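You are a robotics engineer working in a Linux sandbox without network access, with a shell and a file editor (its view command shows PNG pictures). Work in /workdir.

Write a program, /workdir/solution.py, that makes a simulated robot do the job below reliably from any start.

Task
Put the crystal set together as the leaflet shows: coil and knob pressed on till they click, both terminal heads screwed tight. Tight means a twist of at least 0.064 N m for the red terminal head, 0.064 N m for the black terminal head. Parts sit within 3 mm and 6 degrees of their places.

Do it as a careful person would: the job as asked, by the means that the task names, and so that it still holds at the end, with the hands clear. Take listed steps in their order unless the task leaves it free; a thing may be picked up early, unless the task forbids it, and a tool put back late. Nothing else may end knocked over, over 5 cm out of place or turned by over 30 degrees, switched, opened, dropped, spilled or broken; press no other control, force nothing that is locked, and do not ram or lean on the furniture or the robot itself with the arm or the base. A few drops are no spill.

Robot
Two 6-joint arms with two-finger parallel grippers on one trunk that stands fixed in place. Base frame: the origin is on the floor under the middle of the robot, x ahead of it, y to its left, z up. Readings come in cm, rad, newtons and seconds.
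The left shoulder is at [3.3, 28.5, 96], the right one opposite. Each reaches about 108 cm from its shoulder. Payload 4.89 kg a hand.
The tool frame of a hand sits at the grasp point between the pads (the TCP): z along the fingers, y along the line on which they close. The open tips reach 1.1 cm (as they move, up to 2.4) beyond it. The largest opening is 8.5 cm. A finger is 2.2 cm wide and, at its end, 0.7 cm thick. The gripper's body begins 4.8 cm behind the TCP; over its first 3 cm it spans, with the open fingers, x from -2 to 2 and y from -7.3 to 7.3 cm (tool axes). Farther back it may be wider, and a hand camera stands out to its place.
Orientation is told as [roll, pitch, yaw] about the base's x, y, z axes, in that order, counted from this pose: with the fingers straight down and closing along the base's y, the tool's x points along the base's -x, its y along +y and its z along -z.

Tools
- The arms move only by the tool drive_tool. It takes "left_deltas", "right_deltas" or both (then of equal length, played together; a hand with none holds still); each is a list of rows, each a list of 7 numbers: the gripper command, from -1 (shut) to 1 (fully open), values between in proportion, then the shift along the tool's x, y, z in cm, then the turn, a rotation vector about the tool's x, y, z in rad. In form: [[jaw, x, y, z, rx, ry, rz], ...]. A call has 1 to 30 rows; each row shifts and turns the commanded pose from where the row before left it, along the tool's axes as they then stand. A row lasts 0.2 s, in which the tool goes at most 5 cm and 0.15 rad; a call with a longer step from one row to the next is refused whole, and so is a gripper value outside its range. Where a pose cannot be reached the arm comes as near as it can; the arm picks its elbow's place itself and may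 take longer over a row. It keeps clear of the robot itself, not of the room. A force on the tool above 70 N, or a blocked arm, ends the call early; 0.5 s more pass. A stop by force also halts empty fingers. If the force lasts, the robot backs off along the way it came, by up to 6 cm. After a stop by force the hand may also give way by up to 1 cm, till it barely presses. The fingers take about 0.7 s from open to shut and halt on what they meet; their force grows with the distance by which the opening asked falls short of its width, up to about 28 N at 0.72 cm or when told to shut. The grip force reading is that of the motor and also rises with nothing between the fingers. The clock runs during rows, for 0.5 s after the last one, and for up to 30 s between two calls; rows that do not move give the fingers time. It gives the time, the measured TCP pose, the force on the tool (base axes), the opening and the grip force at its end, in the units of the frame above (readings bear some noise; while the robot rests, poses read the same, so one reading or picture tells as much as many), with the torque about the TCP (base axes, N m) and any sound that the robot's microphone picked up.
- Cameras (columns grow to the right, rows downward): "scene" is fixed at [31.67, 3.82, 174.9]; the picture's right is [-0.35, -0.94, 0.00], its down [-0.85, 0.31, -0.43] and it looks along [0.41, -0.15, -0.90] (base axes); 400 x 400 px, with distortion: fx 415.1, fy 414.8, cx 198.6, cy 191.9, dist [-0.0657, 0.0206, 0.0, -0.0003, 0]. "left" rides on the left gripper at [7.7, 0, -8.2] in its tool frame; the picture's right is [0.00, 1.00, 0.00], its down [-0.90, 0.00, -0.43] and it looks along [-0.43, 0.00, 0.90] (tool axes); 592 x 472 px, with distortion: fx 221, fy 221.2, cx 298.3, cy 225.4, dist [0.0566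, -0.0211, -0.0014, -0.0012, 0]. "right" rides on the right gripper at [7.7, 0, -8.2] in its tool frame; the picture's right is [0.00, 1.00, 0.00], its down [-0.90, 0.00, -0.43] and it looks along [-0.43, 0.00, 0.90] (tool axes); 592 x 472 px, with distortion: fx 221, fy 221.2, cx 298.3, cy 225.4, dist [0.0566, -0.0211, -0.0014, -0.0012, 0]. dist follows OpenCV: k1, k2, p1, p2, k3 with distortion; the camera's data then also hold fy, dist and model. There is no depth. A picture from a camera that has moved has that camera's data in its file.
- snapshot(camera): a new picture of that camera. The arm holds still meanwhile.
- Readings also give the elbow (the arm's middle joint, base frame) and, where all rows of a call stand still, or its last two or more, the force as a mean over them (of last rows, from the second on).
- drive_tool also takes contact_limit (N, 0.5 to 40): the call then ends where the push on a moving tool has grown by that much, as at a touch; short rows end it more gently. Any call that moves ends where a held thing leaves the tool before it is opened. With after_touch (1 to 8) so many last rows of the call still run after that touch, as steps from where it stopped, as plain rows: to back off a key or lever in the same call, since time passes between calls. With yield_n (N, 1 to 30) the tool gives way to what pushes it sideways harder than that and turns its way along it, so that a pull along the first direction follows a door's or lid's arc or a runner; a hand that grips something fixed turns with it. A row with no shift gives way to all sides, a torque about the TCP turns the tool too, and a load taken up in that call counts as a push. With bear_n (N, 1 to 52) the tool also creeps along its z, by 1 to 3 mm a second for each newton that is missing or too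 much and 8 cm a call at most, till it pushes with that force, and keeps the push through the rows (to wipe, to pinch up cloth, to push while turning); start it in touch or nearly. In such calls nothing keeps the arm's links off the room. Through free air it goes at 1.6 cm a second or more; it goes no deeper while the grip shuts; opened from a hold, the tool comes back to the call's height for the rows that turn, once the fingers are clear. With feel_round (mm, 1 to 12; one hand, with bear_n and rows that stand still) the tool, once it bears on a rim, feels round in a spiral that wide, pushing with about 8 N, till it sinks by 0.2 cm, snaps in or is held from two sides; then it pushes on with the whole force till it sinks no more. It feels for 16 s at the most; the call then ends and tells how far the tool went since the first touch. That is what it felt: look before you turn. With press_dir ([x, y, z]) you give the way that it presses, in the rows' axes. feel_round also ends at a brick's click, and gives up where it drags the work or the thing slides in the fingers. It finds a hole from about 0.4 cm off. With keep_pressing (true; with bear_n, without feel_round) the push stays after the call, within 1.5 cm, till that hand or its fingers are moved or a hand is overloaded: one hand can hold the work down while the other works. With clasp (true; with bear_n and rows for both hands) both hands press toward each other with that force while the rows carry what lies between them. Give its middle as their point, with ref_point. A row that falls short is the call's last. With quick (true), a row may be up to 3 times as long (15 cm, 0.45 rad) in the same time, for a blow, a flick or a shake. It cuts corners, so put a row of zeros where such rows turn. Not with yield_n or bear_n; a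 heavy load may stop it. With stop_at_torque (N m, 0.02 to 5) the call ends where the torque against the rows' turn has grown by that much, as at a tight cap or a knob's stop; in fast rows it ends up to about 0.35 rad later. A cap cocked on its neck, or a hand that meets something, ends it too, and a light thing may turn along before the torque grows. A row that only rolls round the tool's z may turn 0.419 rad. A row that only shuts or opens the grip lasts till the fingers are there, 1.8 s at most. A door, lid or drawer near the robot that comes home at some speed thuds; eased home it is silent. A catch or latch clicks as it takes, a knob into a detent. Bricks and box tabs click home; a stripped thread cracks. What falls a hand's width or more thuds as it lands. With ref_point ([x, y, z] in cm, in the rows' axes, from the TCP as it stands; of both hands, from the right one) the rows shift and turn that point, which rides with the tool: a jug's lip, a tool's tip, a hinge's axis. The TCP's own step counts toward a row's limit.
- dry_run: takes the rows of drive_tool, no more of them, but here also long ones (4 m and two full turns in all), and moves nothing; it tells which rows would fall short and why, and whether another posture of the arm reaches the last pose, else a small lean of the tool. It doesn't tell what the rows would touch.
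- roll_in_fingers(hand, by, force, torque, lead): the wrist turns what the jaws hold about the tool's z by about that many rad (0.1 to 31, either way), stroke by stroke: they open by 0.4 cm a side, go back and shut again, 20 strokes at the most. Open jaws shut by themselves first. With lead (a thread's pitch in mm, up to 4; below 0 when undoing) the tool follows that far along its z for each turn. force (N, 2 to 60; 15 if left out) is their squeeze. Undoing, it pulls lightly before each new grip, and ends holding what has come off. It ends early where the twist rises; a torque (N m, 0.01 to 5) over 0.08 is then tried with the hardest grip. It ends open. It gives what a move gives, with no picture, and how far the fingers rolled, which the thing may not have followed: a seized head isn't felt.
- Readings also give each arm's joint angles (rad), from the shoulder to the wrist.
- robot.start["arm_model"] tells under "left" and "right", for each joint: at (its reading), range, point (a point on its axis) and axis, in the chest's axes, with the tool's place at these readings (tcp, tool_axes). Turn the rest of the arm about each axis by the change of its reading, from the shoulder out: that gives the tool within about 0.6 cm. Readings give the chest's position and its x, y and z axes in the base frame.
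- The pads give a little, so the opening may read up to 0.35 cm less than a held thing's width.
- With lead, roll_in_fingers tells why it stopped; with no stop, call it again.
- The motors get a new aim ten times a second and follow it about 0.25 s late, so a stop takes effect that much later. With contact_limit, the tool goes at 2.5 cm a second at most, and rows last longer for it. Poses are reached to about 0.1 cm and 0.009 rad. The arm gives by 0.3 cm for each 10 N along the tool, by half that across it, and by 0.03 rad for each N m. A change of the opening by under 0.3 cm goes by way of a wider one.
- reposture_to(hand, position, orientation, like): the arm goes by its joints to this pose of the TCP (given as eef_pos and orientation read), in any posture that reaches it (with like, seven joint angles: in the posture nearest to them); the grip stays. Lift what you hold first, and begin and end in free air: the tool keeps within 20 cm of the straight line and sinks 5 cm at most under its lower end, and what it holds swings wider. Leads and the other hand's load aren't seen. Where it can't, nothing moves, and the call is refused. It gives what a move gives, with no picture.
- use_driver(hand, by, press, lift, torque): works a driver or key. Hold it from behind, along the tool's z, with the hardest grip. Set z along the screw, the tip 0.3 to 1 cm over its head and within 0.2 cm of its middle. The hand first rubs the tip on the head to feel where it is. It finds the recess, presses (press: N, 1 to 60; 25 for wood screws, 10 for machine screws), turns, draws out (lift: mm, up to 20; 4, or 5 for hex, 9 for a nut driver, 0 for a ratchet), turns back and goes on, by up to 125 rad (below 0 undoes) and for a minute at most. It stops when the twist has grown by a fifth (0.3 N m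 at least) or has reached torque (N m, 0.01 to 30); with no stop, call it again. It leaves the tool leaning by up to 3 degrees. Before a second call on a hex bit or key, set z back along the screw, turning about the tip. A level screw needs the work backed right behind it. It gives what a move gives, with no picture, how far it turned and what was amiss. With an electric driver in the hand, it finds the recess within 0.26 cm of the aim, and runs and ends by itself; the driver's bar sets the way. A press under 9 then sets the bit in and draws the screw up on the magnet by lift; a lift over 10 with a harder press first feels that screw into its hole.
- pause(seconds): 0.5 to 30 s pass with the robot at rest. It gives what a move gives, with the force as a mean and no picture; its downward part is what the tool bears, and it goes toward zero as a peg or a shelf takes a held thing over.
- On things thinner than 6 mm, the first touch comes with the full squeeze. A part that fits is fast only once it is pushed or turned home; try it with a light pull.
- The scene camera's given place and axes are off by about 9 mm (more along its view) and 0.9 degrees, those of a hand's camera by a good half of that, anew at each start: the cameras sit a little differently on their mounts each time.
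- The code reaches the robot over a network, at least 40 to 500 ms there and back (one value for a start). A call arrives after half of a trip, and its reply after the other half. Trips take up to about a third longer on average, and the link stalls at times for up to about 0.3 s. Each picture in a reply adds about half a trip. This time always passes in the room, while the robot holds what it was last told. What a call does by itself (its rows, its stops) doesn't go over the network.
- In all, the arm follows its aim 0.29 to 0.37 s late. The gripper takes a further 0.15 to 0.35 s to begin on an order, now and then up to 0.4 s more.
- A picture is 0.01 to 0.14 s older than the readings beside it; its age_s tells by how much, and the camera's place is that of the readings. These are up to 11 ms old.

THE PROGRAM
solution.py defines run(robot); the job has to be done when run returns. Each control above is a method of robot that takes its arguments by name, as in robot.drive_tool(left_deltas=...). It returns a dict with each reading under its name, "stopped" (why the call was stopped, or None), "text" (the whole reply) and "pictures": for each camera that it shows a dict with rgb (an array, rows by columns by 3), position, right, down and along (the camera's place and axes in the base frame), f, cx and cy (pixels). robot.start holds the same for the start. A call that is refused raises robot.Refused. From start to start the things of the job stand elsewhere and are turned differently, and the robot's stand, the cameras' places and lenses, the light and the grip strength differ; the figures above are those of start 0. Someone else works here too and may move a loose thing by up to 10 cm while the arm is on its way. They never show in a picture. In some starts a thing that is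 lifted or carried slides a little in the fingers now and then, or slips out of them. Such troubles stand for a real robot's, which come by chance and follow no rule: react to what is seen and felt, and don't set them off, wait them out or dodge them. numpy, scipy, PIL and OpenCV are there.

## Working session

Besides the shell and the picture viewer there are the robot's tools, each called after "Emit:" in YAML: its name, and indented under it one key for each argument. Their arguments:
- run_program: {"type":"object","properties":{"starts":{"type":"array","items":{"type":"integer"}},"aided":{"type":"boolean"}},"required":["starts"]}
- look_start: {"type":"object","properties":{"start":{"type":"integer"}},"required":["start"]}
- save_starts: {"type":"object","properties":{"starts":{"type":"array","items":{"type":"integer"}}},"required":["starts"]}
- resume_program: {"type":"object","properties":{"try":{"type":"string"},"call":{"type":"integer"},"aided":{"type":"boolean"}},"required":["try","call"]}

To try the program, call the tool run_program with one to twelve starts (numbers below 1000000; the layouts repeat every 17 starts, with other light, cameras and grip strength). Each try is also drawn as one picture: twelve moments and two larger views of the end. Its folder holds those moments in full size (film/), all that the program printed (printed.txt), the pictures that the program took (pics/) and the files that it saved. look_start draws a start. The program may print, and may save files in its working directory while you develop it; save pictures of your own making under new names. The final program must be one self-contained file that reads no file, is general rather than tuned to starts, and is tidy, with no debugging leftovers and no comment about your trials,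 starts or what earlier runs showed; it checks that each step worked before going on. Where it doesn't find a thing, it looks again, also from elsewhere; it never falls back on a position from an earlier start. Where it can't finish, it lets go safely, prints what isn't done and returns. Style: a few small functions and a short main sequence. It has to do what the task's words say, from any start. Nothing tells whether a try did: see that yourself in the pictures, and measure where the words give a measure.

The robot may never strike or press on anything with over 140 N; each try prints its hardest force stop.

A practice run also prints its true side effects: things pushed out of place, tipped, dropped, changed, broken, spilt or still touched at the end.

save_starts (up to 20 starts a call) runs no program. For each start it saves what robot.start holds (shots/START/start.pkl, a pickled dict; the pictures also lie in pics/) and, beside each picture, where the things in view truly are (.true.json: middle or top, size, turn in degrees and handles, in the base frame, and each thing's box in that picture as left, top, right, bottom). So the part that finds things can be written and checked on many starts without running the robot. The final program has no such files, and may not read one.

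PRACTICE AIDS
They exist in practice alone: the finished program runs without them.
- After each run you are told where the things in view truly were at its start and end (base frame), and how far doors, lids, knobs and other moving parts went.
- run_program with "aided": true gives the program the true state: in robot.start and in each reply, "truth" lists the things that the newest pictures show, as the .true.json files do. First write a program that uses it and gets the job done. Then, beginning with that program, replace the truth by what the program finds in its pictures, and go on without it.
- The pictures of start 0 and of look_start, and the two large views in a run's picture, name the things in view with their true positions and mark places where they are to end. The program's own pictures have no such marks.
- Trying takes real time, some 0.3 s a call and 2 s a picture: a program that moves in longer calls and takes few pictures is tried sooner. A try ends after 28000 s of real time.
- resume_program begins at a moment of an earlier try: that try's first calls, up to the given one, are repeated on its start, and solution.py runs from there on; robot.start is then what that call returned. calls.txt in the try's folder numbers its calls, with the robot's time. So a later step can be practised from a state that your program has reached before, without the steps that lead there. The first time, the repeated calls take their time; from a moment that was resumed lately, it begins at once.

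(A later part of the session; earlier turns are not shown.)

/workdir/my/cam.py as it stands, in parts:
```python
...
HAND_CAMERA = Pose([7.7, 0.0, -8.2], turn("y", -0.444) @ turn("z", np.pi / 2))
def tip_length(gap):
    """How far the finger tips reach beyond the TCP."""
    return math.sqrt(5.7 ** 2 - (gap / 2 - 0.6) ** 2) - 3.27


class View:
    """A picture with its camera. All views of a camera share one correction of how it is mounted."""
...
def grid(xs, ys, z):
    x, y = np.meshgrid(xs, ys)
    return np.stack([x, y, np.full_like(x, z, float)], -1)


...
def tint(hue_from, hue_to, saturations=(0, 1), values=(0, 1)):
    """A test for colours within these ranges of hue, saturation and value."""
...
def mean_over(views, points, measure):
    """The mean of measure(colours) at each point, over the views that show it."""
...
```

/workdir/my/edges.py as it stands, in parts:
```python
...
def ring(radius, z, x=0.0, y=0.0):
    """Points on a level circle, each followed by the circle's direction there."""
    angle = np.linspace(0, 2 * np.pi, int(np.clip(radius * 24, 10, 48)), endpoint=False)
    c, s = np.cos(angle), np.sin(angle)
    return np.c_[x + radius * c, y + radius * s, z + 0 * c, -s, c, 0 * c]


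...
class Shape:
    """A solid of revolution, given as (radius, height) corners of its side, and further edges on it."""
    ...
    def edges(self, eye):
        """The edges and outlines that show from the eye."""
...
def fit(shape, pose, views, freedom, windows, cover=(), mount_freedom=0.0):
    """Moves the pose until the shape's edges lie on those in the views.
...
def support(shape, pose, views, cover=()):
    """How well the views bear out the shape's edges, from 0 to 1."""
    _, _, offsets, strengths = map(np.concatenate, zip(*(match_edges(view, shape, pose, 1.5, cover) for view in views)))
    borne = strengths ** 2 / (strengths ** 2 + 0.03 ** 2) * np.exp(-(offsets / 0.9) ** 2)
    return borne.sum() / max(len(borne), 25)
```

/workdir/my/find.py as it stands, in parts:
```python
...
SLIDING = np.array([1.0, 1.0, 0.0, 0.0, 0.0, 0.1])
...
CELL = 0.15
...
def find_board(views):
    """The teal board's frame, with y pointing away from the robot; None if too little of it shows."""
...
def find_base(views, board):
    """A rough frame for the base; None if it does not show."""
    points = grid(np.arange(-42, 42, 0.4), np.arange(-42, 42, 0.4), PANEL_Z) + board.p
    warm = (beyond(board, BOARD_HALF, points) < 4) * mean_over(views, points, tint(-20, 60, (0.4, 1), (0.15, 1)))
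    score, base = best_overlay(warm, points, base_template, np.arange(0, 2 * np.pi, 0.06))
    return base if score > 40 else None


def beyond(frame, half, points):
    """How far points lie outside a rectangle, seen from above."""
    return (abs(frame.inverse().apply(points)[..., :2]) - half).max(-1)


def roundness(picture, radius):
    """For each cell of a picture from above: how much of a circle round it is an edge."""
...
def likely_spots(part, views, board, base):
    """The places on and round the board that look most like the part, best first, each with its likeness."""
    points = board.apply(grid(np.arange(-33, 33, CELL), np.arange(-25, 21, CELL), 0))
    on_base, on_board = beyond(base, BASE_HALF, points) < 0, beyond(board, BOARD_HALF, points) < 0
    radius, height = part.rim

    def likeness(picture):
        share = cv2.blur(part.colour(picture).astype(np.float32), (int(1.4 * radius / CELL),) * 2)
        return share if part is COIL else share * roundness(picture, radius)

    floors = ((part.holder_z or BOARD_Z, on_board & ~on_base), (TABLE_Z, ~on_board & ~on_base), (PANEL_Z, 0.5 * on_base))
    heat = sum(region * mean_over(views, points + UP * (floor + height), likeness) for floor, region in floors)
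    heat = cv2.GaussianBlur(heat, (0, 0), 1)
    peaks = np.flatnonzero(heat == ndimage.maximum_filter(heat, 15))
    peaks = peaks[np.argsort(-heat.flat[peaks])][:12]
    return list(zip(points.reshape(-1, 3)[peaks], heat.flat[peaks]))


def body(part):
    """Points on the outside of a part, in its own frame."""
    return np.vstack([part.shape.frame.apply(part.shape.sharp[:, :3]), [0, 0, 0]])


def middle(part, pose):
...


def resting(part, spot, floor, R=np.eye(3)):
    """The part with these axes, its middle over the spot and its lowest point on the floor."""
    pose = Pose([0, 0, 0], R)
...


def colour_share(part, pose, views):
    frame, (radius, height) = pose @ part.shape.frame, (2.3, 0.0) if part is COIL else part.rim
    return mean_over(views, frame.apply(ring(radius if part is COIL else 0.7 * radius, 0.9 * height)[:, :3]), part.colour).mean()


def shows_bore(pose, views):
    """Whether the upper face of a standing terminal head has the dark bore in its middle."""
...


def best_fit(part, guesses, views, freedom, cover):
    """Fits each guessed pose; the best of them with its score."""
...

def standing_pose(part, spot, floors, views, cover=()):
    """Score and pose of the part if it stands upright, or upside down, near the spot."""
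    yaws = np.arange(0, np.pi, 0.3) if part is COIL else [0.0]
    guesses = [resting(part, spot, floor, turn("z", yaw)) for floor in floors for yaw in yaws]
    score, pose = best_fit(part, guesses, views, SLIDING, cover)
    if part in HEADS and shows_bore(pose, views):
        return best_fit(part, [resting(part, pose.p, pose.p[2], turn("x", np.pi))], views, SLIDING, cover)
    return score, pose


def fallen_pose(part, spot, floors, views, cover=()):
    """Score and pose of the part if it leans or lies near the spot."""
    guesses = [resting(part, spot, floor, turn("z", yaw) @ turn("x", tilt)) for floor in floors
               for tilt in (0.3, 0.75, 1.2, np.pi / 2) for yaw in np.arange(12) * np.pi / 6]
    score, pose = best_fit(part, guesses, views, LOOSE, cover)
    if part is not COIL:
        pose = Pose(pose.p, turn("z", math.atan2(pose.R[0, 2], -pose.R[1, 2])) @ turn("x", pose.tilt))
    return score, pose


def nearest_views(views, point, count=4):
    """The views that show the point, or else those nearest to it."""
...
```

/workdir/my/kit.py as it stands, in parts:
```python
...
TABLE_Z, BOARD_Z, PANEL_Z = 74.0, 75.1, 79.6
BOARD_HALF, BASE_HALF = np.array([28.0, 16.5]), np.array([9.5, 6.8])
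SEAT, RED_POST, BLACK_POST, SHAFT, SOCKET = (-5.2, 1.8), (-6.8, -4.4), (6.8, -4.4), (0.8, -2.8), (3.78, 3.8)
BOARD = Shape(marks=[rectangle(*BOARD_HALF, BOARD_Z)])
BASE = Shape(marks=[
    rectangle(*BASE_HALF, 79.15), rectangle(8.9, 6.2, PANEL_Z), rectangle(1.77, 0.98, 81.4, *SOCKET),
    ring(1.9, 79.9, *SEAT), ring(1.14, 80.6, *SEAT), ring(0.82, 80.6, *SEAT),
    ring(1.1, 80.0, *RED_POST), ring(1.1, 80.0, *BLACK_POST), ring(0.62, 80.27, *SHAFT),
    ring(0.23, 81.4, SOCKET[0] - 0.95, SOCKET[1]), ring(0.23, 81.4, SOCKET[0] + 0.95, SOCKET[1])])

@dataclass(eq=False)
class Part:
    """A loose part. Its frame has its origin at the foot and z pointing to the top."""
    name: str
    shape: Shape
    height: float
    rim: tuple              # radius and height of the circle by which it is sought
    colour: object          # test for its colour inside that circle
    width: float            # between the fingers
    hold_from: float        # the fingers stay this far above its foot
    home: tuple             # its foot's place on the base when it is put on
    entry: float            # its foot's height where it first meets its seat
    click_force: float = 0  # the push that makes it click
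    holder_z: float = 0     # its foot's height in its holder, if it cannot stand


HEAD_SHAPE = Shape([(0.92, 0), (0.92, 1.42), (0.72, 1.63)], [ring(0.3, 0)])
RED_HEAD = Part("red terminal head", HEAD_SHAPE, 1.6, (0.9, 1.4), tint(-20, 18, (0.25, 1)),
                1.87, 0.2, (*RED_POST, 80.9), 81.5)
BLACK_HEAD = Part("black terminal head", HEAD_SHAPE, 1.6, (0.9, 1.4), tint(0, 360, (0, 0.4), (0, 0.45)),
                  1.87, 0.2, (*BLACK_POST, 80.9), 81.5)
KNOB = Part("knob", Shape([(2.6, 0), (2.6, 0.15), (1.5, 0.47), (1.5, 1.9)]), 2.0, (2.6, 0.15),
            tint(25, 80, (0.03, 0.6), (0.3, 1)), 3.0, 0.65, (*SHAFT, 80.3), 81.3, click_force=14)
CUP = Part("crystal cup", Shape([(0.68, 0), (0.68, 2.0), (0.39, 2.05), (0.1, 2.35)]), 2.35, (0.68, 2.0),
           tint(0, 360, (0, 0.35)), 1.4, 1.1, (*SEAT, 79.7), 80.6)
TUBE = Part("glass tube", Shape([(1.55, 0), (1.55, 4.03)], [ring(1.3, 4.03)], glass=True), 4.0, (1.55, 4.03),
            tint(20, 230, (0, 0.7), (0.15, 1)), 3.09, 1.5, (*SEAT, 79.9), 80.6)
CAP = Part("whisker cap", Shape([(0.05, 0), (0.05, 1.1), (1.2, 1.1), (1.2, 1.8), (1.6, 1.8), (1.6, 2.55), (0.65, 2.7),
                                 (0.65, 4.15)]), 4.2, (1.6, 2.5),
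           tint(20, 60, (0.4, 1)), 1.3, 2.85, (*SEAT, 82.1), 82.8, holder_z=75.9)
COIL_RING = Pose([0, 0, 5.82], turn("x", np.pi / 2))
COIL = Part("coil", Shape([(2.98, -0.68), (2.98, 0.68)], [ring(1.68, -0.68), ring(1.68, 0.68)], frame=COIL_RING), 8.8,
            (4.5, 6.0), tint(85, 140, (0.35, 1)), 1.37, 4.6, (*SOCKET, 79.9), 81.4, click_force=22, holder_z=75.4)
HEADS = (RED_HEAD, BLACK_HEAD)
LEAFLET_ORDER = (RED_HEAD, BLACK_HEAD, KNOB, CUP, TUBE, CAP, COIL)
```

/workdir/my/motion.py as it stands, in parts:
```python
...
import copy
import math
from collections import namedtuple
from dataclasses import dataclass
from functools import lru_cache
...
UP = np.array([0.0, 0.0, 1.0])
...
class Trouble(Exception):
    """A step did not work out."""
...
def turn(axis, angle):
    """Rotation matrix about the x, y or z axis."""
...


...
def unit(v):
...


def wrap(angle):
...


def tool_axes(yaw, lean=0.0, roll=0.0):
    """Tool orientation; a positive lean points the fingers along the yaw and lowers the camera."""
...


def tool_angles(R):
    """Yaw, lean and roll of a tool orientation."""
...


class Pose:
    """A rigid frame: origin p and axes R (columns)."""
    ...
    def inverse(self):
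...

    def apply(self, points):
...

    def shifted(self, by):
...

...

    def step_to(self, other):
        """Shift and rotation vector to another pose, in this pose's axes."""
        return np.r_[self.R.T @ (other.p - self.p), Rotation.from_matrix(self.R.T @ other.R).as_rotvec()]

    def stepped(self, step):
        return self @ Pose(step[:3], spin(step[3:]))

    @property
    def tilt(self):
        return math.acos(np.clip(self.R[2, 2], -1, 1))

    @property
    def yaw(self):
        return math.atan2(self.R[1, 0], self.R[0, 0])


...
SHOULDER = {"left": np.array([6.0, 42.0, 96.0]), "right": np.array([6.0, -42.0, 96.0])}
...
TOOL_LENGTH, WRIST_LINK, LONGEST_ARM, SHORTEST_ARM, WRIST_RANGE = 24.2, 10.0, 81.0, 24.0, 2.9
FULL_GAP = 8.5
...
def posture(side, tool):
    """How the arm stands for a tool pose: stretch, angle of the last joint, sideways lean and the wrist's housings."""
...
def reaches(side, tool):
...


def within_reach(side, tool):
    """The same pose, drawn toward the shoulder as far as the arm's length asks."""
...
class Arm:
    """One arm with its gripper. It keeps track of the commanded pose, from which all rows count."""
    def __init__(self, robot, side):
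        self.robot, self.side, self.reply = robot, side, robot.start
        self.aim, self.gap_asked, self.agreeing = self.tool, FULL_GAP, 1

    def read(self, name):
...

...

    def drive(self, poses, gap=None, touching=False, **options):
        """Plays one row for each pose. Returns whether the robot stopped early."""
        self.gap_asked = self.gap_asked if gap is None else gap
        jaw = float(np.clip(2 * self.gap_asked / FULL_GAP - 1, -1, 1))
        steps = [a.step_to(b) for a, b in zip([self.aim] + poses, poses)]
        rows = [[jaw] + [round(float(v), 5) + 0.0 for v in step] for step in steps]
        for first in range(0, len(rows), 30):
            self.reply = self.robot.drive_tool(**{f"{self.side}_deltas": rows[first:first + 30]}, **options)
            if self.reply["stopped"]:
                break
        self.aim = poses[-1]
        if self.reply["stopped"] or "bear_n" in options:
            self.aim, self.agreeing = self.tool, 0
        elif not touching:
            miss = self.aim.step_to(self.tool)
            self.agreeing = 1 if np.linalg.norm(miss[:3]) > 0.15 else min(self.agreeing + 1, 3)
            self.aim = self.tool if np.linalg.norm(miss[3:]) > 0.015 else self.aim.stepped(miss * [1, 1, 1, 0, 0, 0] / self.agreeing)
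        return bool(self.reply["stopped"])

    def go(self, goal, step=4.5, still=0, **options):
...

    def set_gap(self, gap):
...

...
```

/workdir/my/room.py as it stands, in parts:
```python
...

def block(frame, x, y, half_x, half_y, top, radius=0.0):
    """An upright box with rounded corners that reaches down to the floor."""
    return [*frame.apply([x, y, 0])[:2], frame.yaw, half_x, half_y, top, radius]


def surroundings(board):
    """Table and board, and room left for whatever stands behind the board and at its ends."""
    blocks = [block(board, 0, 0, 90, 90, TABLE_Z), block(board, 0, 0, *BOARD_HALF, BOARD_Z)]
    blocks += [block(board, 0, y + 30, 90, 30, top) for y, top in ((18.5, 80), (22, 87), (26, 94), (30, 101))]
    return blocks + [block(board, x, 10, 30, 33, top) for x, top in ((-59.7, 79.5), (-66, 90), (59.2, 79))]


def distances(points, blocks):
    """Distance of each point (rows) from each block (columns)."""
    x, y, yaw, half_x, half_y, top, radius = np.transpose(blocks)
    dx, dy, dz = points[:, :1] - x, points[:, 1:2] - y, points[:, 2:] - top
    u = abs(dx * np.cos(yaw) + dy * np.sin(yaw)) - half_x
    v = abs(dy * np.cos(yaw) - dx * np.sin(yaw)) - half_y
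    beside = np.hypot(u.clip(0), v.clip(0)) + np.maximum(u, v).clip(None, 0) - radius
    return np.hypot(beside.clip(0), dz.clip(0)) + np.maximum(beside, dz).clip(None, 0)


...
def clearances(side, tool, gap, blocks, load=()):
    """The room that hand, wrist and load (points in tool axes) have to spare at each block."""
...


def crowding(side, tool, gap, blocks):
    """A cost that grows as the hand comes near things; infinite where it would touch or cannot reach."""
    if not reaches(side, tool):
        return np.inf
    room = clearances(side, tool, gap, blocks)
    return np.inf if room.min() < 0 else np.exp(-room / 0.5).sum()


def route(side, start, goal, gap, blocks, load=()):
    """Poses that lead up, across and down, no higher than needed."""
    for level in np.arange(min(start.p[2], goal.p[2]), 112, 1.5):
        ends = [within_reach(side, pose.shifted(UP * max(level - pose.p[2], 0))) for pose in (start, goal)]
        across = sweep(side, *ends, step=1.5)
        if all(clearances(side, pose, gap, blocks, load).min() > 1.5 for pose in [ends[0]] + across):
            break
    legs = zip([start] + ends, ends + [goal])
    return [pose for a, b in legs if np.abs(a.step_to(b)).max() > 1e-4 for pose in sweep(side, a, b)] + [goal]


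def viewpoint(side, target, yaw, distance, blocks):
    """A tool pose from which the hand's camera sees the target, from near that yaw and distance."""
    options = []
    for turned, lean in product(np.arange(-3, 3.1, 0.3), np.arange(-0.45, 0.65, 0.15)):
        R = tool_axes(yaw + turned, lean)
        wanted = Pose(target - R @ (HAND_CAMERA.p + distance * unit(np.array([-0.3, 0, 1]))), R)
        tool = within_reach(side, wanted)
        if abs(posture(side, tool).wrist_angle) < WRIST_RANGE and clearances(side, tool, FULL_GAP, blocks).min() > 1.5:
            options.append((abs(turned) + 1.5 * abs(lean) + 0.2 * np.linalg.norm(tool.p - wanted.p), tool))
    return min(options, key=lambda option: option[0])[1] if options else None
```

```bash
cd /workdir
python3 - <<'E'
import re
p='my/motion.py'; s=open(p).read()
s=s.replace('''        self.aim, self.gap_asked, self.agreeing = self.tool, FULL_GAP, 1
''','''        self.aim, self.gap_asked, self.agreeing, self.clicks = self.tool, FULL_GAP, 1, 0
''')
s=s.replace('''**options)
            if self.reply["stopped"]:
''','''**options)
            self.clicks += len(re.findall("snap|click", " ".join(re.findall("heard:.*", self.reply["text"]))))
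            if self.reply["stopped"]:
''')
s=s[:s.index('    @property\n    def clicks')]+'''    def rise(self, height):
        self.go(within_reach(self.side, self.aim.shifted(UP * height)), step=1.0)

    def press(self, force, rows=8, **options):
        self.drive([self.aim] * rows, bear_n=force, press_dir=(self.aim.R.T @ -UP).tolist(), **options)

    def twist(self, point):
        """The torque on the hand about the vertical through a point, in N m."""
        return self.read("wrist_torque")[2] + np.cross(self.tool.p - point, self.read("force"))[2] / 100
'''
s=s.replace("import math\n","import math\nimport re\n")
open(p,'w').write(s)

p='my/kit.py'; s=open(p).read()
s=s[:s.index('@dataclass')]+'''@dataclass(eq=False)
class Part:
    """A loose part. Its frame has its origin at the foot and z pointing to the top."""
    name: str
    shape: Shape
    height: float
    rim: tuple              # radius and height of the circle by which it is sought
    colour: object          # test for its colour inside that circle
    width: float            # between the fingers
    band: tuple             # the heights between which it may be held
    home: tuple             # its foot's place on the base when it is put on
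    depth: float            # how far it slides into its seat
    click_force: float = 0  # the push that makes it click
    holder: tuple = ()      # its foot's place on the board, if it needs a holder to stand


HEAD_SHAPE = Shape([(0.92, 0), (0.92, 1.42), (0.72, 1.63)], [ring(0.3, 0)])
COIL_SHAPE = Shape([(2.98, -0.68), (2.98, 0.68)], [ring(1.68, -0.68), ring(1.68, 0.68)],
                   frame=Pose([0, 0, 5.82], turn("x", np.pi / 2)))
CAP_SHAPE = Shape([(0.05, 0), (0.05, 1.1), (1.2, 1.1), (1.2, 1.8), (1.6, 1.8), (1.6, 2.55), (0.65, 2.7), (0.65, 4.15)])
RED_HEAD = Part("red terminal head", HEAD_SHAPE, 1.6, (0.9, 1.4), tint(-20, 18, (0.25, 1)),
                1.87, (0, 1.42), (*RED_POST, 80.9), 0.6)
BLACK_HEAD = Part("black terminal head", HEAD_SHAPE, 1.6, (0.9, 1.4), tint(0, 360, (0, 0.4), (0, 0.45)),
                  1.87, (0, 1.42), (*BLACK_POST, 80.9), 0.6)
KNOB = Part("knob", Shape([(2.6, 0), (2.6, 0.15), (1.5, 0.47), (1.5, 1.9)]), 2.0, (2.6, 0.15),
            tint(25, 80, (0.03, 0.6), (0.3, 1)), 3.0, (0.47, 1.9), (*SHAFT, 80.3), 1.0, click_force=14)
CUP = Part("crystal cup", Shape([(0.68, 0), (0.68, 2.0), (0.39, 2.05), (0.1, 2.35)]), 2.35, (0.68, 2.0),
           tint(0, 360, (0, 0.35)), 1.4, (0, 2.0), (*SEAT, 79.7), 0.9)
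TUBE = Part("glass tube", Shape([(1.55, 0), (1.55, 4.03)], [ring(1.3, 4.03)], glass=True), 4.0, (1.55, 4.03),
            tint(20, 230, (0, 0.7), (0.15, 1)), 3.09, (0, 4.0), (*SEAT, 79.9), 0.7)
CAP = Part("whisker cap", CAP_SHAPE, 4.2, (1.6, 2.5), tint(20, 60, (0.4, 1)),
           1.3, (2.7, 4.15), (*SEAT, 82.1), 0.7, holder=(-17.5, 4.1, 75.9))
COIL = Part("coil", COIL_SHAPE, 8.8, (2.98, 0.0), tint(85, 140, (0.35, 1)),
            1.37, (7.5, 8.8), (*SOCKET, 79.9), 1.5, click_force=22, holder=(17.5, 5.15, 75.4))
HEADS = (RED_HEAD, BLACK_HEAD)
LEAFLET_ORDER = (RED_HEAD, BLACK_HEAD, KNOB, CUP, TUBE, CAP, COIL)
THREAD_LENGTH = 0.5
'''
open(p,'w').write(s)

p='my/find.py'; s=open(p).read()
s=s.replace('''    radius, height = part.rim

''','''    radius, height = part.rim[0], part.rim[1] + part.shape.frame.p[2]

''')
s=s.replace('''(int(1.4 * radius / CELL),) * 2)
        return share if part is COIL else share * roundness(picture, radius)''','''(int(1.4 * radius / CELL),) * 2)
        return 2 * share if part is COIL else share * roundness(picture, radius)''')
s=s.replace('''    floors = ((part.holder_z or BOARD_Z, on_board & ~on_base), (TABLE_Z, ~on_board & ~on_base), (PANEL_Z, 0.5 * on_base))
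''','''    on_top = part.holder[2] if part.holder else BOARD_Z
    floors = ((on_top, on_board & ~on_base), (TABLE_Z, ~on_board & ~on_base), (PANEL_Z, 0.5 * on_base))
''')
s=s.replace('''    frame, (radius, height) = pose @ part.shape.frame, (2.3, 0.0) if part is COIL else part.rim
    return mean_over(views, frame.apply(ring(radius if part is COIL else 0.7 * radius, 0.9 * height)[:, :3]), part.colour).mean()
''','''    radius, height = part.rim
    return mean_over(views, (pose @ part.shape.frame).apply(ring(0.75 * radius, 0.9 * height)[:, :3]), part.colour).mean()
''')
a=s.index('def standing_pose'); b=s.index('def fallen_pose')
s=s[:a]+'''def standing_pose(part, spot, floors, views, cover=()):
    """Score and pose of the part if it stands upright, or upside down, near the spot."""
    yaws = np.arange(0, np.pi, 0.2) if part is COIL else [0.0]
    shifts = [[0, 0, 0], *ring(0.6, 0)[::3, :3]]
    guesses = [resting(part, spot + shift, floor, turn("z", yaw)) for floor, yaw, shift in product(floors, yaws, shifts)]
    score, pose = best_fit(part, guesses, views, SLIDING, cover)
    if part in HEADS and shows_bore(pose, views):
        return best_fit(part, [resting(part, pose.p, pose.p[2], turn("x", np.pi))], views, SLIDING, cover)
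    return score, pose


'''+s[b:]
open(p,'w').write(s)
E
cat > my/plan.py <<'E'


# ---------------------------------------------------------------- choosing grips

HOVER, OPENING = 3.2, 1.2
LEANS = (0.0, 0.2, 0.4, 0.55, 0.7, -0.2, -0.4, -0.6, -0.8, -0.95)
TURNS = np.arange(24) * np.pi / 12

Grip = namedtuple("Grip", "cost tool width")
Move = namedtuple("Move", "cost side grip turned goal")


def grip_at(cost, height, R, width, beyond_axis=0.0, across=0.0):
    """A grip, in the part's frame, whose finger tips end that far beyond a point of the part's axis."""
    return Grip(cost, Pose(UP * height - R @ [across, 0, tip_length(width) - beyond_axis], R), width)


def round_grips(part):
    """Grips on a round part; the longer the line along which the pads touch it, the better."""
    low, high = part.band
    for lean, across, lift in product(LEANS, (0.55, 0.0, -0.4), (0.2, 0.5, 1.1, 1.5)):
        slant = abs(math.sin(lean))
        height = low + lift + (1.1 - across) * slant
        touch = min(high - height, (1.1 + across) / max(slant, 0.3))
        if touch > 0.35 and (lean or not across):
            yield grip_at(3 / touch, height, tool_axes(0, lean), part.width, across=across * np.sign(lean))


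def coil_grips():
    """Grips on the two faces of the coil's top, or across its whole ring."""
    for lean in LEANS:
        yield grip_at(0.0, 8.15, tool_axes(0, lean), COIL.width, beyond_axis=2.0)
        for roll, deep in product((0.0, 0.25, -0.25, 0.5, -0.5), (1.2, 0.0)):
            yield grip_at(4.0 - 3 * deep, COIL_SHAPE.frame.p[2], tool_axes(np.pi / 2, lean, roll), 5.97, beyond_axis=deep)


def grips(part, upside_down=False):
    found = list(coil_grips() if part is COIL else round_grips(part))
    if upside_down:
        found = [grip._replace(tool=Pose(UP * part.height, turn("x", np.pi)) @ grip.tool) for grip in found]
    return sorted(found, key=itemgetter(0))


def turns(part):
    """The turns about its axis that leave a part as it is."""
    return (0.0, np.pi) if part is COIL else TURNS


def effort(side, tool, width, blocks):
    """How awkward it is to come down to this tool pose with the fingers ajar; infinite if it cannot be done."""
    if not reaches(side, tool.shifted(UP * HOVER)):
        return np.inf
    arm, room = posture(side, tool), clearances(side, tool, width + OPENING, blocks)
    if room.min() < 0:
        return np.inf
    strain = 3 * (1 + tool.R[2, 2]) + 0.1 * abs(arm.wrist_angle) + 0.3 * max(arm.length - 77, 0)
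    return strain + np.exp(-room / 0.5).sum()


def best_move(part, source, goals, hands, blocks):
    """The easiest way to take the part to one of the goals, or None. hands gives the cost of using each."""
    best = Move(np.inf, None, None, None, None)
    for grip, side in product(grips(part, source.tilt > 2), hands):
        cost = grip.cost + hands[side]
        if cost < best.cost:
            taking, turned = min((effort(side, source.turned(t) @ grip.tool, grip.width, blocks), t) for t in turns(part))
            if cost + taking < best.cost:
                putting, goal = best_goal(side, grip, goals, blocks)
                best = min(best, Move(cost + taking + putting, side, grip, turned, goal), key=itemgetter(0))
    return best if best.side else None


def best_goal(side, grip, goals, blocks):
    return min(((effort(side, goal @ grip.tool, grip.width, blocks), goal) for goal in goals), key=itemgetter(0))


def stands(part, near, lying, board, blocks):
    """Poses for the part on free spots of the board that both hands reach well."""
    spots = board.apply(grid(np.arange(-22, 23, 4.0), np.arange(-11.5, 10, 3.5), BOARD_Z).reshape(-1, 3))
    room = distances(spots, [one for one in blocks if one.top > BOARD_Z]).min(1) - part.rim[0]
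    stretch = np.max([np.linalg.norm(spots - shoulder, axis=1) for shoulder in SHOULDER.values()], 0)
    merit = np.minimum(room, 6) - 0.15 * stretch.clip(88) - 0.05 * np.linalg.norm(spots - near, axis=1)
    tilts = (np.pi / 2, -np.pi / 2) if lying else (0.0,)
    return [resting(part, spot, BOARD_Z, turn("z", yaw) @ turn("y", tilt))
            for spot, yaw, tilt in product(spots[np.argsort(-merit)[:3]], TURNS, tilts)]


def best_strokes(head, pose, hands, blocks):
    """The hand, grip and range of angles with which a terminal head is turned in the longest strokes."""
    options = []
    angles = np.arange(0, 4 * np.pi, np.pi / 24)
    for side, lean in product(hands, LEANS[:5]):
        grip = next(grip for grip in grips(head) if np.allclose(grip.tool.R, tool_axes(0, lean)))
        tools = [pose.turned(angle) @ grip.tool for angle in angles[:48]]
        free = [reaches(side, tool) and clearances(side, tool, grip.width + OPENING, blocks).min() > 0.4 for tool in tools]
        for run_of_angles, in ndimage.find_objects(ndimage.label(free * 2)[0]):
            low, high = angles[run_of_angles][[0, -1]]
            options.append((high - low - hands[side] - 1.5 * lean, side, grip, low, high))
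    if not options:
        raise Trouble(f"no hand can turn the {head.name}")
    return max(options, key=itemgetter(0))[1:]
E
python3 - <<'E'
p='/workdir/my/room.py'; s=open(p).read()
s=s.replace('''def block(frame, x, y, half_x, half_y, top, radius=0.0):
    """An upright box with rounded corners that reaches down to the floor."""
    return [*frame.apply([x, y, 0])[:2], frame.yaw, half_x, half_y, top, radius]
''','''Block = namedtuple("Block", "x y yaw half_x half_y top radius")


def block(frame, x, y, half_x, half_y, top, radius=0.0):
    """An upright box with rounded corners that reaches down to the floor."""
    return Block(*frame.apply([x, y, 0])[:2], frame.yaw, half_x, half_y, top, radius)
''')
s=s.replace('''    """Table and board, and room left for whatever stands behind the board and at its ends."""
    blocks = [block(board, 0, 0, 90, 90, TABLE_Z), block(board, 0, 0, *BOARD_HALF, BOARD_Z)]
''','''    """Table, board and holders, and room left for whatever stands behind the board and at its ends."""
    blocks = [block(board, 0, 0, 90, 90, TABLE_Z), block(board, 0, 0, *BOARD_HALF, BOARD_Z),
              block(board, *CAP.holder[:2], 0, 0, 77.7, 1.9), block(board, *COIL.holder[:2], 3.0, 1.3, 77.0)]
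''')
s=s.replace('''def distances(points''','''def base_blocks(base):
    studs = ((SEAT, 79.9, 1.9), (SEAT, 80.6, 1.15), (SHAFT, 81.3, 0.6), (RED_POST, 80.0, 1.1), (RED_POST, 81.5, 0.3),
             (BLACK_POST, 80.0, 1.1), (BLACK_POST, 81.5, 0.3))
    return [block(base, 0, 0, *BASE_HALF, PANEL_Z), block(base, *SOCKET, 1.8, 1.0, 81.4),
            *(block(base, *spot, 0, 0, top, radius) for spot, top, radius in studs)]


def part_block(part, pose):
    frame = Pose(middle(part, pose) * [1, 1, 0], turn("z", pose.yaw))
    half_x, half_y, top = abs((frame.inverse() @ pose).apply(body(part))).max(0)
    radius = min(half_x, half_y) if pose.tilt < 0.1 else 0.0
    return block(frame, 0, 0, half_x - radius, half_y - radius, top, radius)


def distances(points''')
a=s.index('def crowding'); b=s.index('def route')
s=s[:a]+s[b:]
a=s.index('def viewpoint')
s=s[:a]+'''def viewpoint(side, target, yaw, distance, gap, blocks):
    """A tool pose from which the hand's camera sees the target, from near that yaw and distance."""
    options = []
    for turned, lean in product(np.arange(-3, 3.1, 0.3), np.arange(-0.45, 0.65, 0.15)):
        R = tool_axes(yaw + turned, lean)
        wanted = Pose(target - R @ (HAND_CAMERA.p + distance * unit(np.array([-0.3, 0, 1]))), R)
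        tool = within_reach(side, wanted)
        if abs(posture(side, tool).wrist_angle) < WRIST_RANGE and clearances(side, tool, gap, blocks).min() > 1.5:
            sight = target + np.arange(3.0, 14)[:, None] * unit(tool.apply(HAND_CAMERA.p) - target)
            hidden = distances(sight, blocks).min() < 1.2
            options.append((abs(turned) + 1.5 * abs(lean) + 0.2 * np.linalg.norm(tool.p - wanted.p) + 1.5 * hidden, tool))
    if not options:
        raise Trouble("there is no room to look")
    return min(options, key=itemgetter(0))[1]
'''
open(p,'w').write(s)
E
cat > my/cell.py <<'E'


# ---------------------------------------------------------------- the robot at the table

class Cell:
    """The robot and what it knows of the things on the table. One arm works, the other stays parked."""

    def __init__(self, robot):
        self.robot = robot
        self.arms = {side: Arm(robot, side) for side in SHOULDER}
        self.arm = self.arms["right"]
        self.mounts = {camera: np.zeros(6) for camera in ("scene", *SHOULDER)}
        self.calibrated = set()
        self.board = self.base = None
        self.loose = {}      # the last known pose of each part that is not yet in its place
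        self.fitted = []     # the parts seen in their places
        self.fast = set()    # those that have clicked or are screwed tight
        self.misses = []     # parts and the spots where they were sought in vain
        self.surveys = 0
        self.held = self.grip = None

    def home(self, part, screwed=False):
        screwed = part in HEADS and (screwed or part in self.fast)
        return self.base @ Pose(part.home - UP * THREAD_LENGTH * screwed)

    def places(self, but=None):
        places = {**self.loose, **{part: self.home(part) for part in self.fitted}}
        return {part: pose for part, pose in places.items() if part not in (but, self.held)}

    def blocks(self, but=None):
        parts = [part_block(part, pose) for part, pose in self.places(but).items()]
        if self.base is None:
            return surroundings(self.board) + [block(self.board, 0, 0, *BOARD_HALF, 85.0)]
        return surroundings(self.board) + base_blocks(self.base) + parts

    def cover(self, but=None):
        """The shapes that may hide something from the camera."""
        held = [(self.held.shape, self.held_pose)] if self.held else []
        return [(part.shape, pose) for part, pose in self.places(but).items()] + held

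    @property
    def held_pose(self):
        return self.arm.tool @ self.grip.tool.inverse()

    @property
    def hands(self):
        """What it costs to use each hand."""
        return {side: 0.0 if side == self.arm.side else 1.0 for side in SHOULDER}

    def heading(self, point):
        x, y, _ = point - SHOULDER[self.arm.side]
        return math.atan2(y, x)

    def travel(self, goal, gap=None):
        """Takes the hand to the goal, high enough to pass over loose parts wherever they are."""
        arm = self.arm
        load = self.grip.tool.inverse().apply(body(self.held)) if self.held else ()
        blocks = self.blocks() + [block(self.board, 0, 0, *(BOARD_HALF + 6), BOARD_Z + TUBE.height)]
        poses = route(arm.side, arm.aim, goal, gap or arm.gap_asked, blocks, load)
        if arm.drive(poses, gap) or np.linalg.norm(arm.tool.p - goal.p) > 1.5:
            raise Trouble("the arm was held up on its way")

    def park(self):
        self.travel(Pose([35, math.copysign(52, SHOULDER[self.arm.side][1]), 112], tool_axes(0)))

    def snapshot(self):
        side = self.arm.side
        return View(self.robot.snapshot(camera=side)["pictures"][side], self.mounts[side], self.arm.gap)

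    def look(self, target, yaw, distance, but=None):
        self.travel(viewpoint(self.arm.side, target, yaw, distance, self.arm.gap_asked, self.blocks(but)))
        return self.snapshot()


# ---------------------------------------------------------------- looking

SURVEY = ((18, -11, 0.0), (0, -11, 0.0), (-18, -11, 0.0), (-18, 8, -0.8), (0, 8, 0.0), (18, 8, 0.8))
SEARCH_ORDER = (RED_HEAD, COIL, CAP, KNOB, BLACK_HEAD, CUP, TUBE)
BASE_SEEN, PART_SURE, PART_SEEN = 0.45, 0.55, 0.42


def get_bearings(cell):
    """Finds the board and parks both arms. If the board does not show at first, it looks again with the arms away."""
    views = [View(picture, cell.mounts[camera], None if camera == "scene" else FULL_GAP)
             for camera, picture in cell.robot.start["pictures"].items()]
    for side in SHOULDER:
        cell.arm = cell.arms[side]
        cell.park()
    views.append(View(cell.robot.snapshot(camera="scene")["pictures"]["scene"], cell.mounts["scene"]))
    cell.board = find_board(views)
    for y in (-35, 0, 25):
        if cell.board is None:
            cell.travel(Pose([60, y, 115], tool_axes(0, 0.5)))
            views.append(cell.snapshot())
            cell.board = find_board(views)
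    if cell.board is None:
        raise Trouble("the board is not to be seen")


def sight_base(cell):
    """Three close views fix the base's pose and, the first time, how this hand's camera is mounted."""
    centre, side = cell.base.p + UP * PANEL_Z, cell.arm.side
    views = [cell.look(centre, cell.heading(centre) + turned, 22) for turned in (1.3, 0, -1.3)]
    mount = cell.mounts[side].copy()
    base = fit(BASE, cell.base, views, SLIDING, (14, 10, 8, 6, 4, 3, 2, 1.5, 1.5), cell.cover(), side not in cell.calibrated)
    if support(BASE, base, views, cell.cover()) < BASE_SEEN:
        cell.mounts[side][:] = mount
        raise Trouble("the base is not where it was")
    cell.base = base
    cell.calibrated.add(side)
    return views


def refit_base(cell, view):
    """Corrects the base's pose from one close view."""
    base = fit(BASE, cell.base, [view], SLIDING / 3, (6, 4, 3, 2, 1.5, 1.5), cell.cover())
    if support(BASE, base, [view], cell.cover()) < BASE_SEEN - 0.1:
        raise Trouble("the base is not where it was")
    cell.base = base


def use_hand(cell, side):
    if side != cell.arm.side:
        cell.park()
        cell.arm = cell.arms[side]
    if side not in cell.calibrated:
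        sight_base(cell)


def floors(cell, part, spot):
    """The heights at which the part's foot may rest near this spot."""
    on_base, on_board = beyond(cell.base, BASE_HALF, spot), beyond(cell.board, BOARD_HALF, spot)
    seats = [cell.home(part).p] + ([cell.board.apply(part.holder)] if part.holder else [])
    heights = [seat[2] for seat in seats if np.linalg.norm((seat - spot)[:2]) < 2]
    levels = ((PANEL_Z, on_base < 0.5), (BOARD_Z, on_base > -0.5 and on_board < 1), (TABLE_Z, on_board > -1))
    return heights or [height for height, possible in levels if possible]


def survey(cell):
    """Looks over the whole board, each time from other sides, and finds the base and the loose parts."""
    yaw = cell.board.yaw + np.pi / 2 + (0.0, -0.7, 0.7)[cell.surveys % 3]
    cell.surveys += 1
    views = [cell.look(cell.board.apply([x, y, BOARD_Z]), yaw + turned, 26) for x, y, turned in SURVEY]
    base = find_base(views, cell.board)
    if base is None:
        raise Trouble("the base is not to be seen")
    cell.base, cell.loose = base, {}
    sight_base(cell)
    cell.board = fit(BOARD, find_board(views) or cell.board, views, SLIDING, (6, 4, 3, 2))
    for part in SEARCH_ORDER:
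        if part not in cell.fitted:
            cell.loose[part] = likeliest_pose(cell, part, views)


def likeliest_pose(cell, part, views):
    """Where the part most likely is, of the spots that no other part takes."""
    taken = [part_block(other, pose) for other, pose in cell.places().items()] + [block(cell.board, 0, 99, 0, 0, 0)]
    spots = [(spot, likeness) for spot, likeness in likely_spots(part, views, cell.board, cell.base)
             if distances(spot[None], taken).min() > 0.5]
    options = []
    for spot, likeness in spots[:4]:
        near = nearest_views(views, spot + UP * BOARD_Z)
        score, pose = standing_pose(part, spot, floors(cell, part, spot), near, cell.cover())
        misses = sum(other is part and np.linalg.norm((spot - missed)[:2]) < 1.5 for other, missed in cell.misses)
        options.append((likeness + score - 0.3 * misses, pose))
    if not options:
        raise Trouble(f"the {part.name} is not to be seen")
    return max(options, key=itemgetter(0))[1]


def examine(cell, part):
    """Looks closely at a part from two sides, or from four if it does not plainly stand upright."""
    spot = middle(part, cell.loose[part])
    heading, heights, cover = cell.heading(spot), floors(cell, part, spot), cell.cover(part)
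    views = [cell.look(spot, heading + turned, 19, part) for turned in (-0.7, 0.8)]
    score, pose = standing_pose(part, spot, heights, views, cover)
    if score < PART_SURE:
        views += [cell.look(spot, heading + turned, 19, part) for turned in (2.3, -2.2)]
        fallen_score, fallen = fallen_pose(part, spot, heights, views, cover)
        score, pose = standing_pose(part, spot, heights, views, cover)
        if fallen_score > score + 0.05:
            score, pose = fallen_score, fallen
    if score < PART_SEEN or colour_share(part, pose, views) < 0.4:
        cell.misses.append((part, spot))
        raise Trouble(f"the {part.name} is not where it was expected")
    cell.loose[part] = pose


def is_home(cell, part):
    pose, home = cell.loose[part], cell.home(part)
    near = np.linalg.norm(middle(part, pose) - middle(part, home)) < 0.3 and pose.tilt < 0.1
    return near and (part in cell.fast or not part.click_force)
E
cat > my/job.py <<'E'


# ---------------------------------------------------------------- handling parts

def plan(cell, part):
    """The move that takes the part home; if it must first be stood up or handed over, the move to a free spot."""
    source, blocks = cell.loose[part], cell.blocks(part)
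    move = None
    if source.tilt < 0.08 or part.holder:
        move = best_move(part, source, [cell.home(part).turned(t) for t in turns(part)], cell.hands, blocks)
    if not move and not part.holder:
        move = best_move(part, source, stands(part, source.p, source.tilt > 2, cell.board, blocks), cell.hands, blocks)
    if not move:
        raise Trouble(f"no hand can take the {part.name}")
    return move


def check_held(cell, part, width):
    if abs(cell.arm.gap - width) > 0.3:
        cell.held = None
        raise Trouble(f"the {part.name} is not in the hand")


def pick(cell, part, move):
    arm, grip, pose = cell.arm, move.grip, cell.loose[part]
    cell.travel((pose.turned(move.turned) @ grip.tool).shifted(UP * HOVER), grip.width + OPENING)
    views, cover = [cell.snapshot()], cell.cover(part)
    pose = fit(part.shape, pose, views, SLIDING * [0.15, 0.15, 0, 0, 0, 0], (4, 3, 2, 1.5), cover)
    if colour_share(part, pose, views) < 0.3 or support(part.shape, pose, views, cover) < 0.3:
        raise Trouble(f"the {part.name} has been moved")
    tool = pose.turned(move.turned) @ grip.tool
    if arm.go(tool.shifted(UP * 1.0), step=1.0, contact_limit=8) or arm.go(tool, step=0.5, still=1, contact_limit=8):
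        raise Trouble(f"something is in the way of the {part.name}")
    landed = tool.step_to(arm.tool) * [1, 0, 1, 0, 0, 0]
    arm.set_gap(0)
    cell.held, cell.grip, cell.loose[part] = part, grip._replace(tool=grip.tool.stepped(landed)), pose
    check_held(cell, part, grip.width)
    cell.snapshot()
    arm.rise(HOVER)


def lower(cell, goal, depth=0.0):
    """Lowers the held part to its goal; if that is in a hole and the part stops on the rim, it feels round."""
    arm, tool = cell.arm, goal @ cell.grip.tool
    if not arm.go(tool.shifted(UP * (depth + 0.4)), step=1.0, still=1, contact_limit=8):
        arm.go(tool, step=0.15, still=1, touching=True, contact_limit=6)
    if depth and arm.tool.p[2] - tool.p[2] > depth - 0.35:
        arm.press(8, rows=2, feel_round=3)


def release(cell, pose):
    part = cell.held
    cell.arm.set_gap(cell.grip.width + OPENING)
    cell.held, cell.loose[part] = None, pose
    cell.arm.rise(HOVER)


def set_down(cell, goal):
    part = cell.held
    cell.travel((goal @ cell.grip.tool).shifted(UP * HOVER))
    check_held(cell, part, cell.grip.width)
    lower(cell, goal, part.depth if part.holder and goal.tilt < 0.1 else 0.0)
    release(cell, goal)


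def insert(cell, goal):
    """Puts the held part into its place on the base and presses it on if it has to click."""
    arm, part = cell.arm, cell.held
    on_base = cell.base.inverse() @ goal
    cell.travel((goal @ cell.grip.tool).shifted(UP * HOVER))
    check_held(cell, part, cell.grip.width)
    refit_base(cell, cell.snapshot())
    goal, arm.clicks = cell.base @ on_base, 0
    lower(cell, goal, part.depth)
    if cell.held_pose.p[2] - goal.p[2] > part.depth - 0.3:
        raise Trouble(f"the {part.name} does not find its seat")
    if part.click_force:
        press_home(cell, part)
    elif cell.held_pose.p[2] - goal.p[2] > 0.1:
        arm.press(5)
    check_held(cell, part, cell.grip.width)
    release(cell, goal)


def press_home(cell, part):
    for force in part.click_force * np.array([1.0, 1.3]):
        cell.arm.press(force, rows=10)
        if cell.arm.clicks:
            cell.fast.add(part)
            break
    cell.arm.press(2)


def let_go(cell):
    """Frees the hand after trouble: a part that it still holds is set down, in its holder if it has one."""
    arm, part = cell.arm, cell.held
    if part and abs(arm.gap - cell.grip.width) < 0.3:
        arm.rise(HOVER)
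        goal = cell.loose[part]
        if not part.holder:
            goals = stands(part, arm.tool.p, cell.grip.tool.tilt < 1.5, cell.board, cell.blocks())
            goal = best_goal(arm.side, cell.grip, goals, cell.blocks())[1]
        set_down(cell, goal)
    else:
        cell.held = None
        arm.set_gap(max(arm.gap_asked, min(arm.gap + OPENING, FULL_GAP)))
        arm.rise(HOVER)


# ---------------------------------------------------------------- the terminal heads

TIGHT, SLOW_STEP, SLOW_STEPS = 0.12, 0.05, 7


def angles_between(start, end, step):
    return np.linspace(start, end, math.ceil(abs(end - start) / step) + 1)


def tighten(arm, head, hold, angle, post):
    """Turns on in small steps with a firm grip. Returns the angle reached and whether the head is tight."""
    arm.set_gap(head.width - 0.7)
    for _ in range(SLOW_STEPS):
        angle -= SLOW_STEP
        arm.drive([hold(angle)] * 3, touching=True)
        twists = [arm.twist(post)]
        while np.mean(twists) > TIGHT and len(twists) < 3:
            arm.drive([hold(angle)], touching=True)
            twists.append(arm.twist(post))
        if np.mean(twists) > TIGHT:
            return angle, True
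    return angle, False


def screw_tight(cell, head):
    """Runs the head down its post stroke by stroke with a light grip, then tightens it."""
    side, grip, low, high = best_strokes(head, Pose(cell.home(head, screwed=True).p), cell.hands, cell.blocks(head))
    use_hand(cell, side)
    arm, angle, step = cell.arm, (low + high) / 2, 0.39 if grip.tool.R[2, 2] < -0.999 else 0.14

    def hold(at):
        return Pose(cell.home(head, screwed=True).p).turned(at) @ grip.tool

    cell.travel(within_reach(side, hold(angle).shifted(UP * HOVER)), grip.width + OPENING)
    refit_base(cell, cell.snapshot())
    if arm.go(hold(angle), step=1.0, contact_limit=8):
        raise Trouble(f"something is in the way of the {head.name}")
    turned = 0.0
    while turned < 60:
        arm.drive([hold(a) for a in angles_between(angle, high, step)])
        arm.go(hold(high))
        arm.set_gap(head.width - 0.32)
        check_held(cell, head, grip.width)
        angle = low + SLOW_STEP * SLOW_STEPS
        stopped = arm.drive([hold(a) for a in angles_between(high, angle, step)], touching=True, stop_at_torque=0.07)
        angle = (low + high) / 2 + wrap((arm.tool @ grip.tool.inverse()).yaw - (low + high) / 2)
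        angle, tight = tighten(arm, head, hold, angle, cell.home(head).p) if stopped or turned > 42 else (angle, False)
        turned += max(high - angle, 0.5)
        arm.set_gap(grip.width + OPENING)
        if tight:
            cell.fast.add(head)
            return arm.rise(HOVER)
    raise Trouble(f"the {head.name} does not get tight")


# ---------------------------------------------------------------- the job

def advance(cell, part):
    """Takes the next step for one part. Returns whether it is seen to be in its place."""
    if part not in cell.loose:
        survey(cell)
    use_hand(cell, plan(cell, part).side)
    examine(cell, part)
    if is_home(cell, part):
        if part in HEADS and part not in cell.fast:
            screw_tight(cell, part)
            cell.loose[part] = cell.home(part)
            return False
        return True
    move = plan(cell, part)
    use_hand(cell, move.side)
    pick(cell, part, move)
    if np.allclose(move.goal.p[2], part.home[2]):
        insert(cell, move.goal)
    else:
        set_down(cell, move.goal)
    return False


def put_on(cell, part):
    for _ in range(12):
        try:
            if advance(cell, part):
                cell.fitted.append(part)
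                del cell.loose[part]
                return
        except Trouble as trouble:
            print(f"Trying again: {trouble}.")
            let_go(cell)
            cell.loose.pop(part, None)
    raise Trouble(f"the {part.name} could not be put on")


def run(robot):
    cell = Cell(robot)
    try:
        get_bearings(cell)
        for part in LEAFLET_ORDER:
            put_on(cell, part)
        sight_base(cell)
        print("The crystal set is put together.")
    except (Trouble, robot.Refused) as trouble:
        print(f"Stopped: {trouble}. Not done:", ", ".join(part.name for part in LEAFLET_ORDER if part not in cell.fitted))
        let_go(cell)
    cell.park()
E
python3 - <<'E'
p='/workdir/my/cell.py'; s=open(p).read()
s=s.replace('''        parts = [part_block(part, pose) for part, pose in self.places(but).items()]
        if self.base is None:
            return surroundings(self.board) + [block(self.board, 0, 0, *BOARD_HALF, 85.0)]
        return surroundings(self.board) + base_blocks(self.base) + parts
''','''        """What is in the hand's way; until the things are found, all the room that they may take."""
        if self.board is None:
            return [block(Pose([0, 0, 0]), 120, 0, 50, 99, 95.0)]
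        if not self.loose and not self.fitted:
            return surroundings(self.board) + [block(self.board, 0, 0, *BOARD_HALF, 82.0), part_block(COIL, self.board @ Pose(COIL.holder))]
        parts = [part_block(part, pose) for part, pose in self.places(but).items()]
        return surroundings(self.board) + base_blocks(self.base) + parts
''')
s=s.replace('''        blocks = self.blocks() + [block(self.board, 0, 0, *(BOARD_HALF + 6), BOARD_Z + TUBE.height)]
''','''        blocks = self.blocks() + [block(Pose([0, 0, 0]), 0, 0, 199, 199, BOARD_Z + TUBE.height)]
''')
s=s.replace('''    cell.base, cell.loose = base, {}
    sight_base(cell)
''','''    cell.base = base
    sight_base(cell)
    cell.loose = {}
''')
open(p,'w').write(s)
E
cat > my/build.sh <<'E'
#!/bin/sh
cd /workdir/my
cat motion.py cam.py edges.py kit.py find.py room.py plan.py cell.py job.py > ../solution.py
[ "$1" = dev ] && cat epilogue.py >> ../solution.py
python3 -m py_compile ../solution.py; rm -rf ../__pycache__; wc -l ../solution.py
E
chmod +x my/build.sh
cat > my/epilogue.py <<'E'


# ================= DEV ONLY
import sys, time, traceback, pickle
_run = run
_NAMES = {'red terminal head': RED_HEAD, 'black terminal head': BLACK_HEAD, 'cream skirted knob': KNOB, 'crystal cup': CUP,
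          'glass tube': TUBE, 'whisker cap': CAP, 'green ring coil': COIL}
_S = dict(t=0, truth={}, cell=None, n=0, pics=0, rec=[])
_LOG = open('log.txt', 'w')
def _f(v, n=2): return '[' + ' '.join(f'{x:.{n}f}' for x in np.ravel(v)) + ']'
def log(*a): print(f"{_S['t']:6.1f}", *a, file=_LOG, flush=True)
def _tr(name):
    t = _S['truth'].get(name)
    return '' if not t else f"TRUE {t['centre']} yaw {t['yaw']} tilt {t['tilt']} z {t['foot_top_z']} (t={t['t']})"
def _tp(part): return _tr([n for n, p in _NAMES.items() if p is part][0])
def _stack():
    f, out = sys._getframe(2), []
    while f and len(out) < 3:
        n = f.f_code.co_name
        if n not in ('drive', 'go', 'wrapped', '<listcomp>', 'call', '_stack'): out.append(n)
        f = f.f_back
    return '<'.join(out)
class _Proxy:
    def __init__(s, r):
        s.r, s.start, s.Refused = r, r.start, r.Refused
    def __getattr__(s, name):
        def call(**k):
            r = getattr(s.r, name)(**k); _S['t'] = r['time_s']; _S['n'] += 1
            c = _S['cell']; h = c.arm.side
            if name == 'snapshot':
                for t in r.get('truth', []) or []: _S['truth'][t['name']] = dict(t, t=r['time_s'])
                p = dict(r['pictures'][k['camera']]); p['png'] = cv2.imencode('.png', p.pop('rgb'))[1].tobytes()
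                _S['rec'].append(dict(cam=k['camera'], pic=p, t=r['time_s'], where=_stack(), gap=c.arm.gap, truth=r.get('truth'), mount=c.mounts[k['camera']].copy(),
                    held=c.held and c.held.name, grip=c.held and (c.grip.tool.p, c.grip.tool.R), base=c.base and (c.base.p, c.base.R), board=c.board and (c.board.p, c.board.R),
                    places={p.name: (q.p, q.R) for p, q in c.places().items()}))
                log(f"#{_S['n']} snap {len(_S['rec'])-1}", _stack(), ('held ' + _f(middle(c.held, c.held_pose)) + ' ' + _tp(c.held)) if c.held else '')
            else:
                o = {a: (round(float(b), 2) if np.isscalar(b) else '') for a, b in k.items() if 'deltas' not in a}
                x = [l[:150] for l in r['text'].split('\n') if not l.startswith(('left_', 'left j', 'right_', 'right j', 'chest', 'time_s', 'truth'))]
                log(f"#{_S['n']}", h[0], _stack(), len(k.get(h + '_deltas', [])), o or '', _f(r[h + '_eef_pos']), _f(r[h + '_orientation']), 'F', _f(r[h + '_force'], 1),
                    'T', _f(r[h + '_wrist_torque']), 'gap', r[h + '_finger_gap'], r[h + '_grasp_force'], *x)
            return r
        return call
def _wrap(name, after):
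    f = globals()[name]
    def wrapped(*a, **k):
        t = time.process_time()
        try: r = f(*a, **k)
        except Trouble as e:
            log('!! TROUBLE in', name, e); raise
        m = after(r, *a, **k)
        if m is not None: log('>>', name, f'({time.process_time()-t:.1f}s)', m)
        return r
    globals()[name] = wrapped
def _pose(part, p): return f"{part.name} mid {_f(middle(part, p))} foot z {p.p[2]:.2f} tilt {math.degrees(p.tilt):.0f} yaw {math.degrees(p.yaw):.0f}"
def _base(c): return f"{_f(c.base.p[:2])} {math.degrees(c.base.yaw):.1f} {_tr('crystal set')}"
def _in(n): return any(f.function == n for f in __import__('inspect').stack(0))
_wrap('standing_pose', lambda r, part, *a, **k: None if _in('survey') else f'{r[0]:.2f} ' + _pose(part, r[1]))
_wrap('fallen_pose', lambda r, part, *a, **k: f'{r[0]:.2f} ' + _pose(part, r[1]))
_wrap('colour_share', lambda r, *a: f'{r:.2f}')
_wrap('support', lambda r, *a: None if sys._getframe(2).f_code.co_name == 'scored' else f'{r:.2f}')
_wrap('likeliest_pose', lambda r, c, part, v: _pose(part, r) + ' ' + _tp(part))
_wrap('examine', lambda r, c, part: _pose(part, c.loose[part]) + ' ' + _tp(part) + ' home ' + _f(middle(part, c.home(part))))
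_wrap('sight_base', lambda r, c: _base(c) + ' mount ' + _f(c.mounts[c.arm.side], 3))
_wrap('refit_base', lambda r, c, v: _base(c))
_wrap('plan', lambda r, c, part: f"{part.name} {r.side} cost {r.cost:.2f} grip {r.grip.cost:.2f} w {r.grip.width} {_f(tool_angles(r.grip.tool.R))} {_f(r.grip.tool.p)} goal {_f(r.goal.p)} tilt {r.goal.tilt:.1f}")
_wrap('best_strokes', lambda r, *a: f"{r[0]} lean {tool_angles(r[1].tool.R)[1]:.2f} span {r[3]-r[2]:.2f}")
_wrap('pick', lambda r, c, part, m: _pose(part, c.loose[part]))
_wrap('lower', lambda r, c, goal, *a: f"{c.held.name} off {_f(c.held_pose.p - goal.p)}")
_wrap('press_home', lambda r, c, part: f"{part.name} clicks {c.arm.clicks} foot {c.held_pose.p[2]:.2f}")
_wrap('tighten', lambda r, *a: str(r))
for _n in ('survey', 'advance', 'insert', 'screw_tight', 'let_go'): _wrap(_n, lambda r, *a: None)
_init = Cell.__init__
def _new(s, r): _S['cell'] = s; _init(s, r)
Cell.__init__ = _new
def run(robot):
    try: _run(_Proxy(robot))
    except Exception:
        log(traceback.format_exc()); print(traceback.format_exc()[-600:])
    pickle.dump(_S['rec'], open('rec.pkl', 'wb'))
    print('time', _S['t'], 'calls', _S['n'], 'cpu', round(time.process_time()))
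E
my/build.sh dev
```

```text
1296 ../solution.py
```

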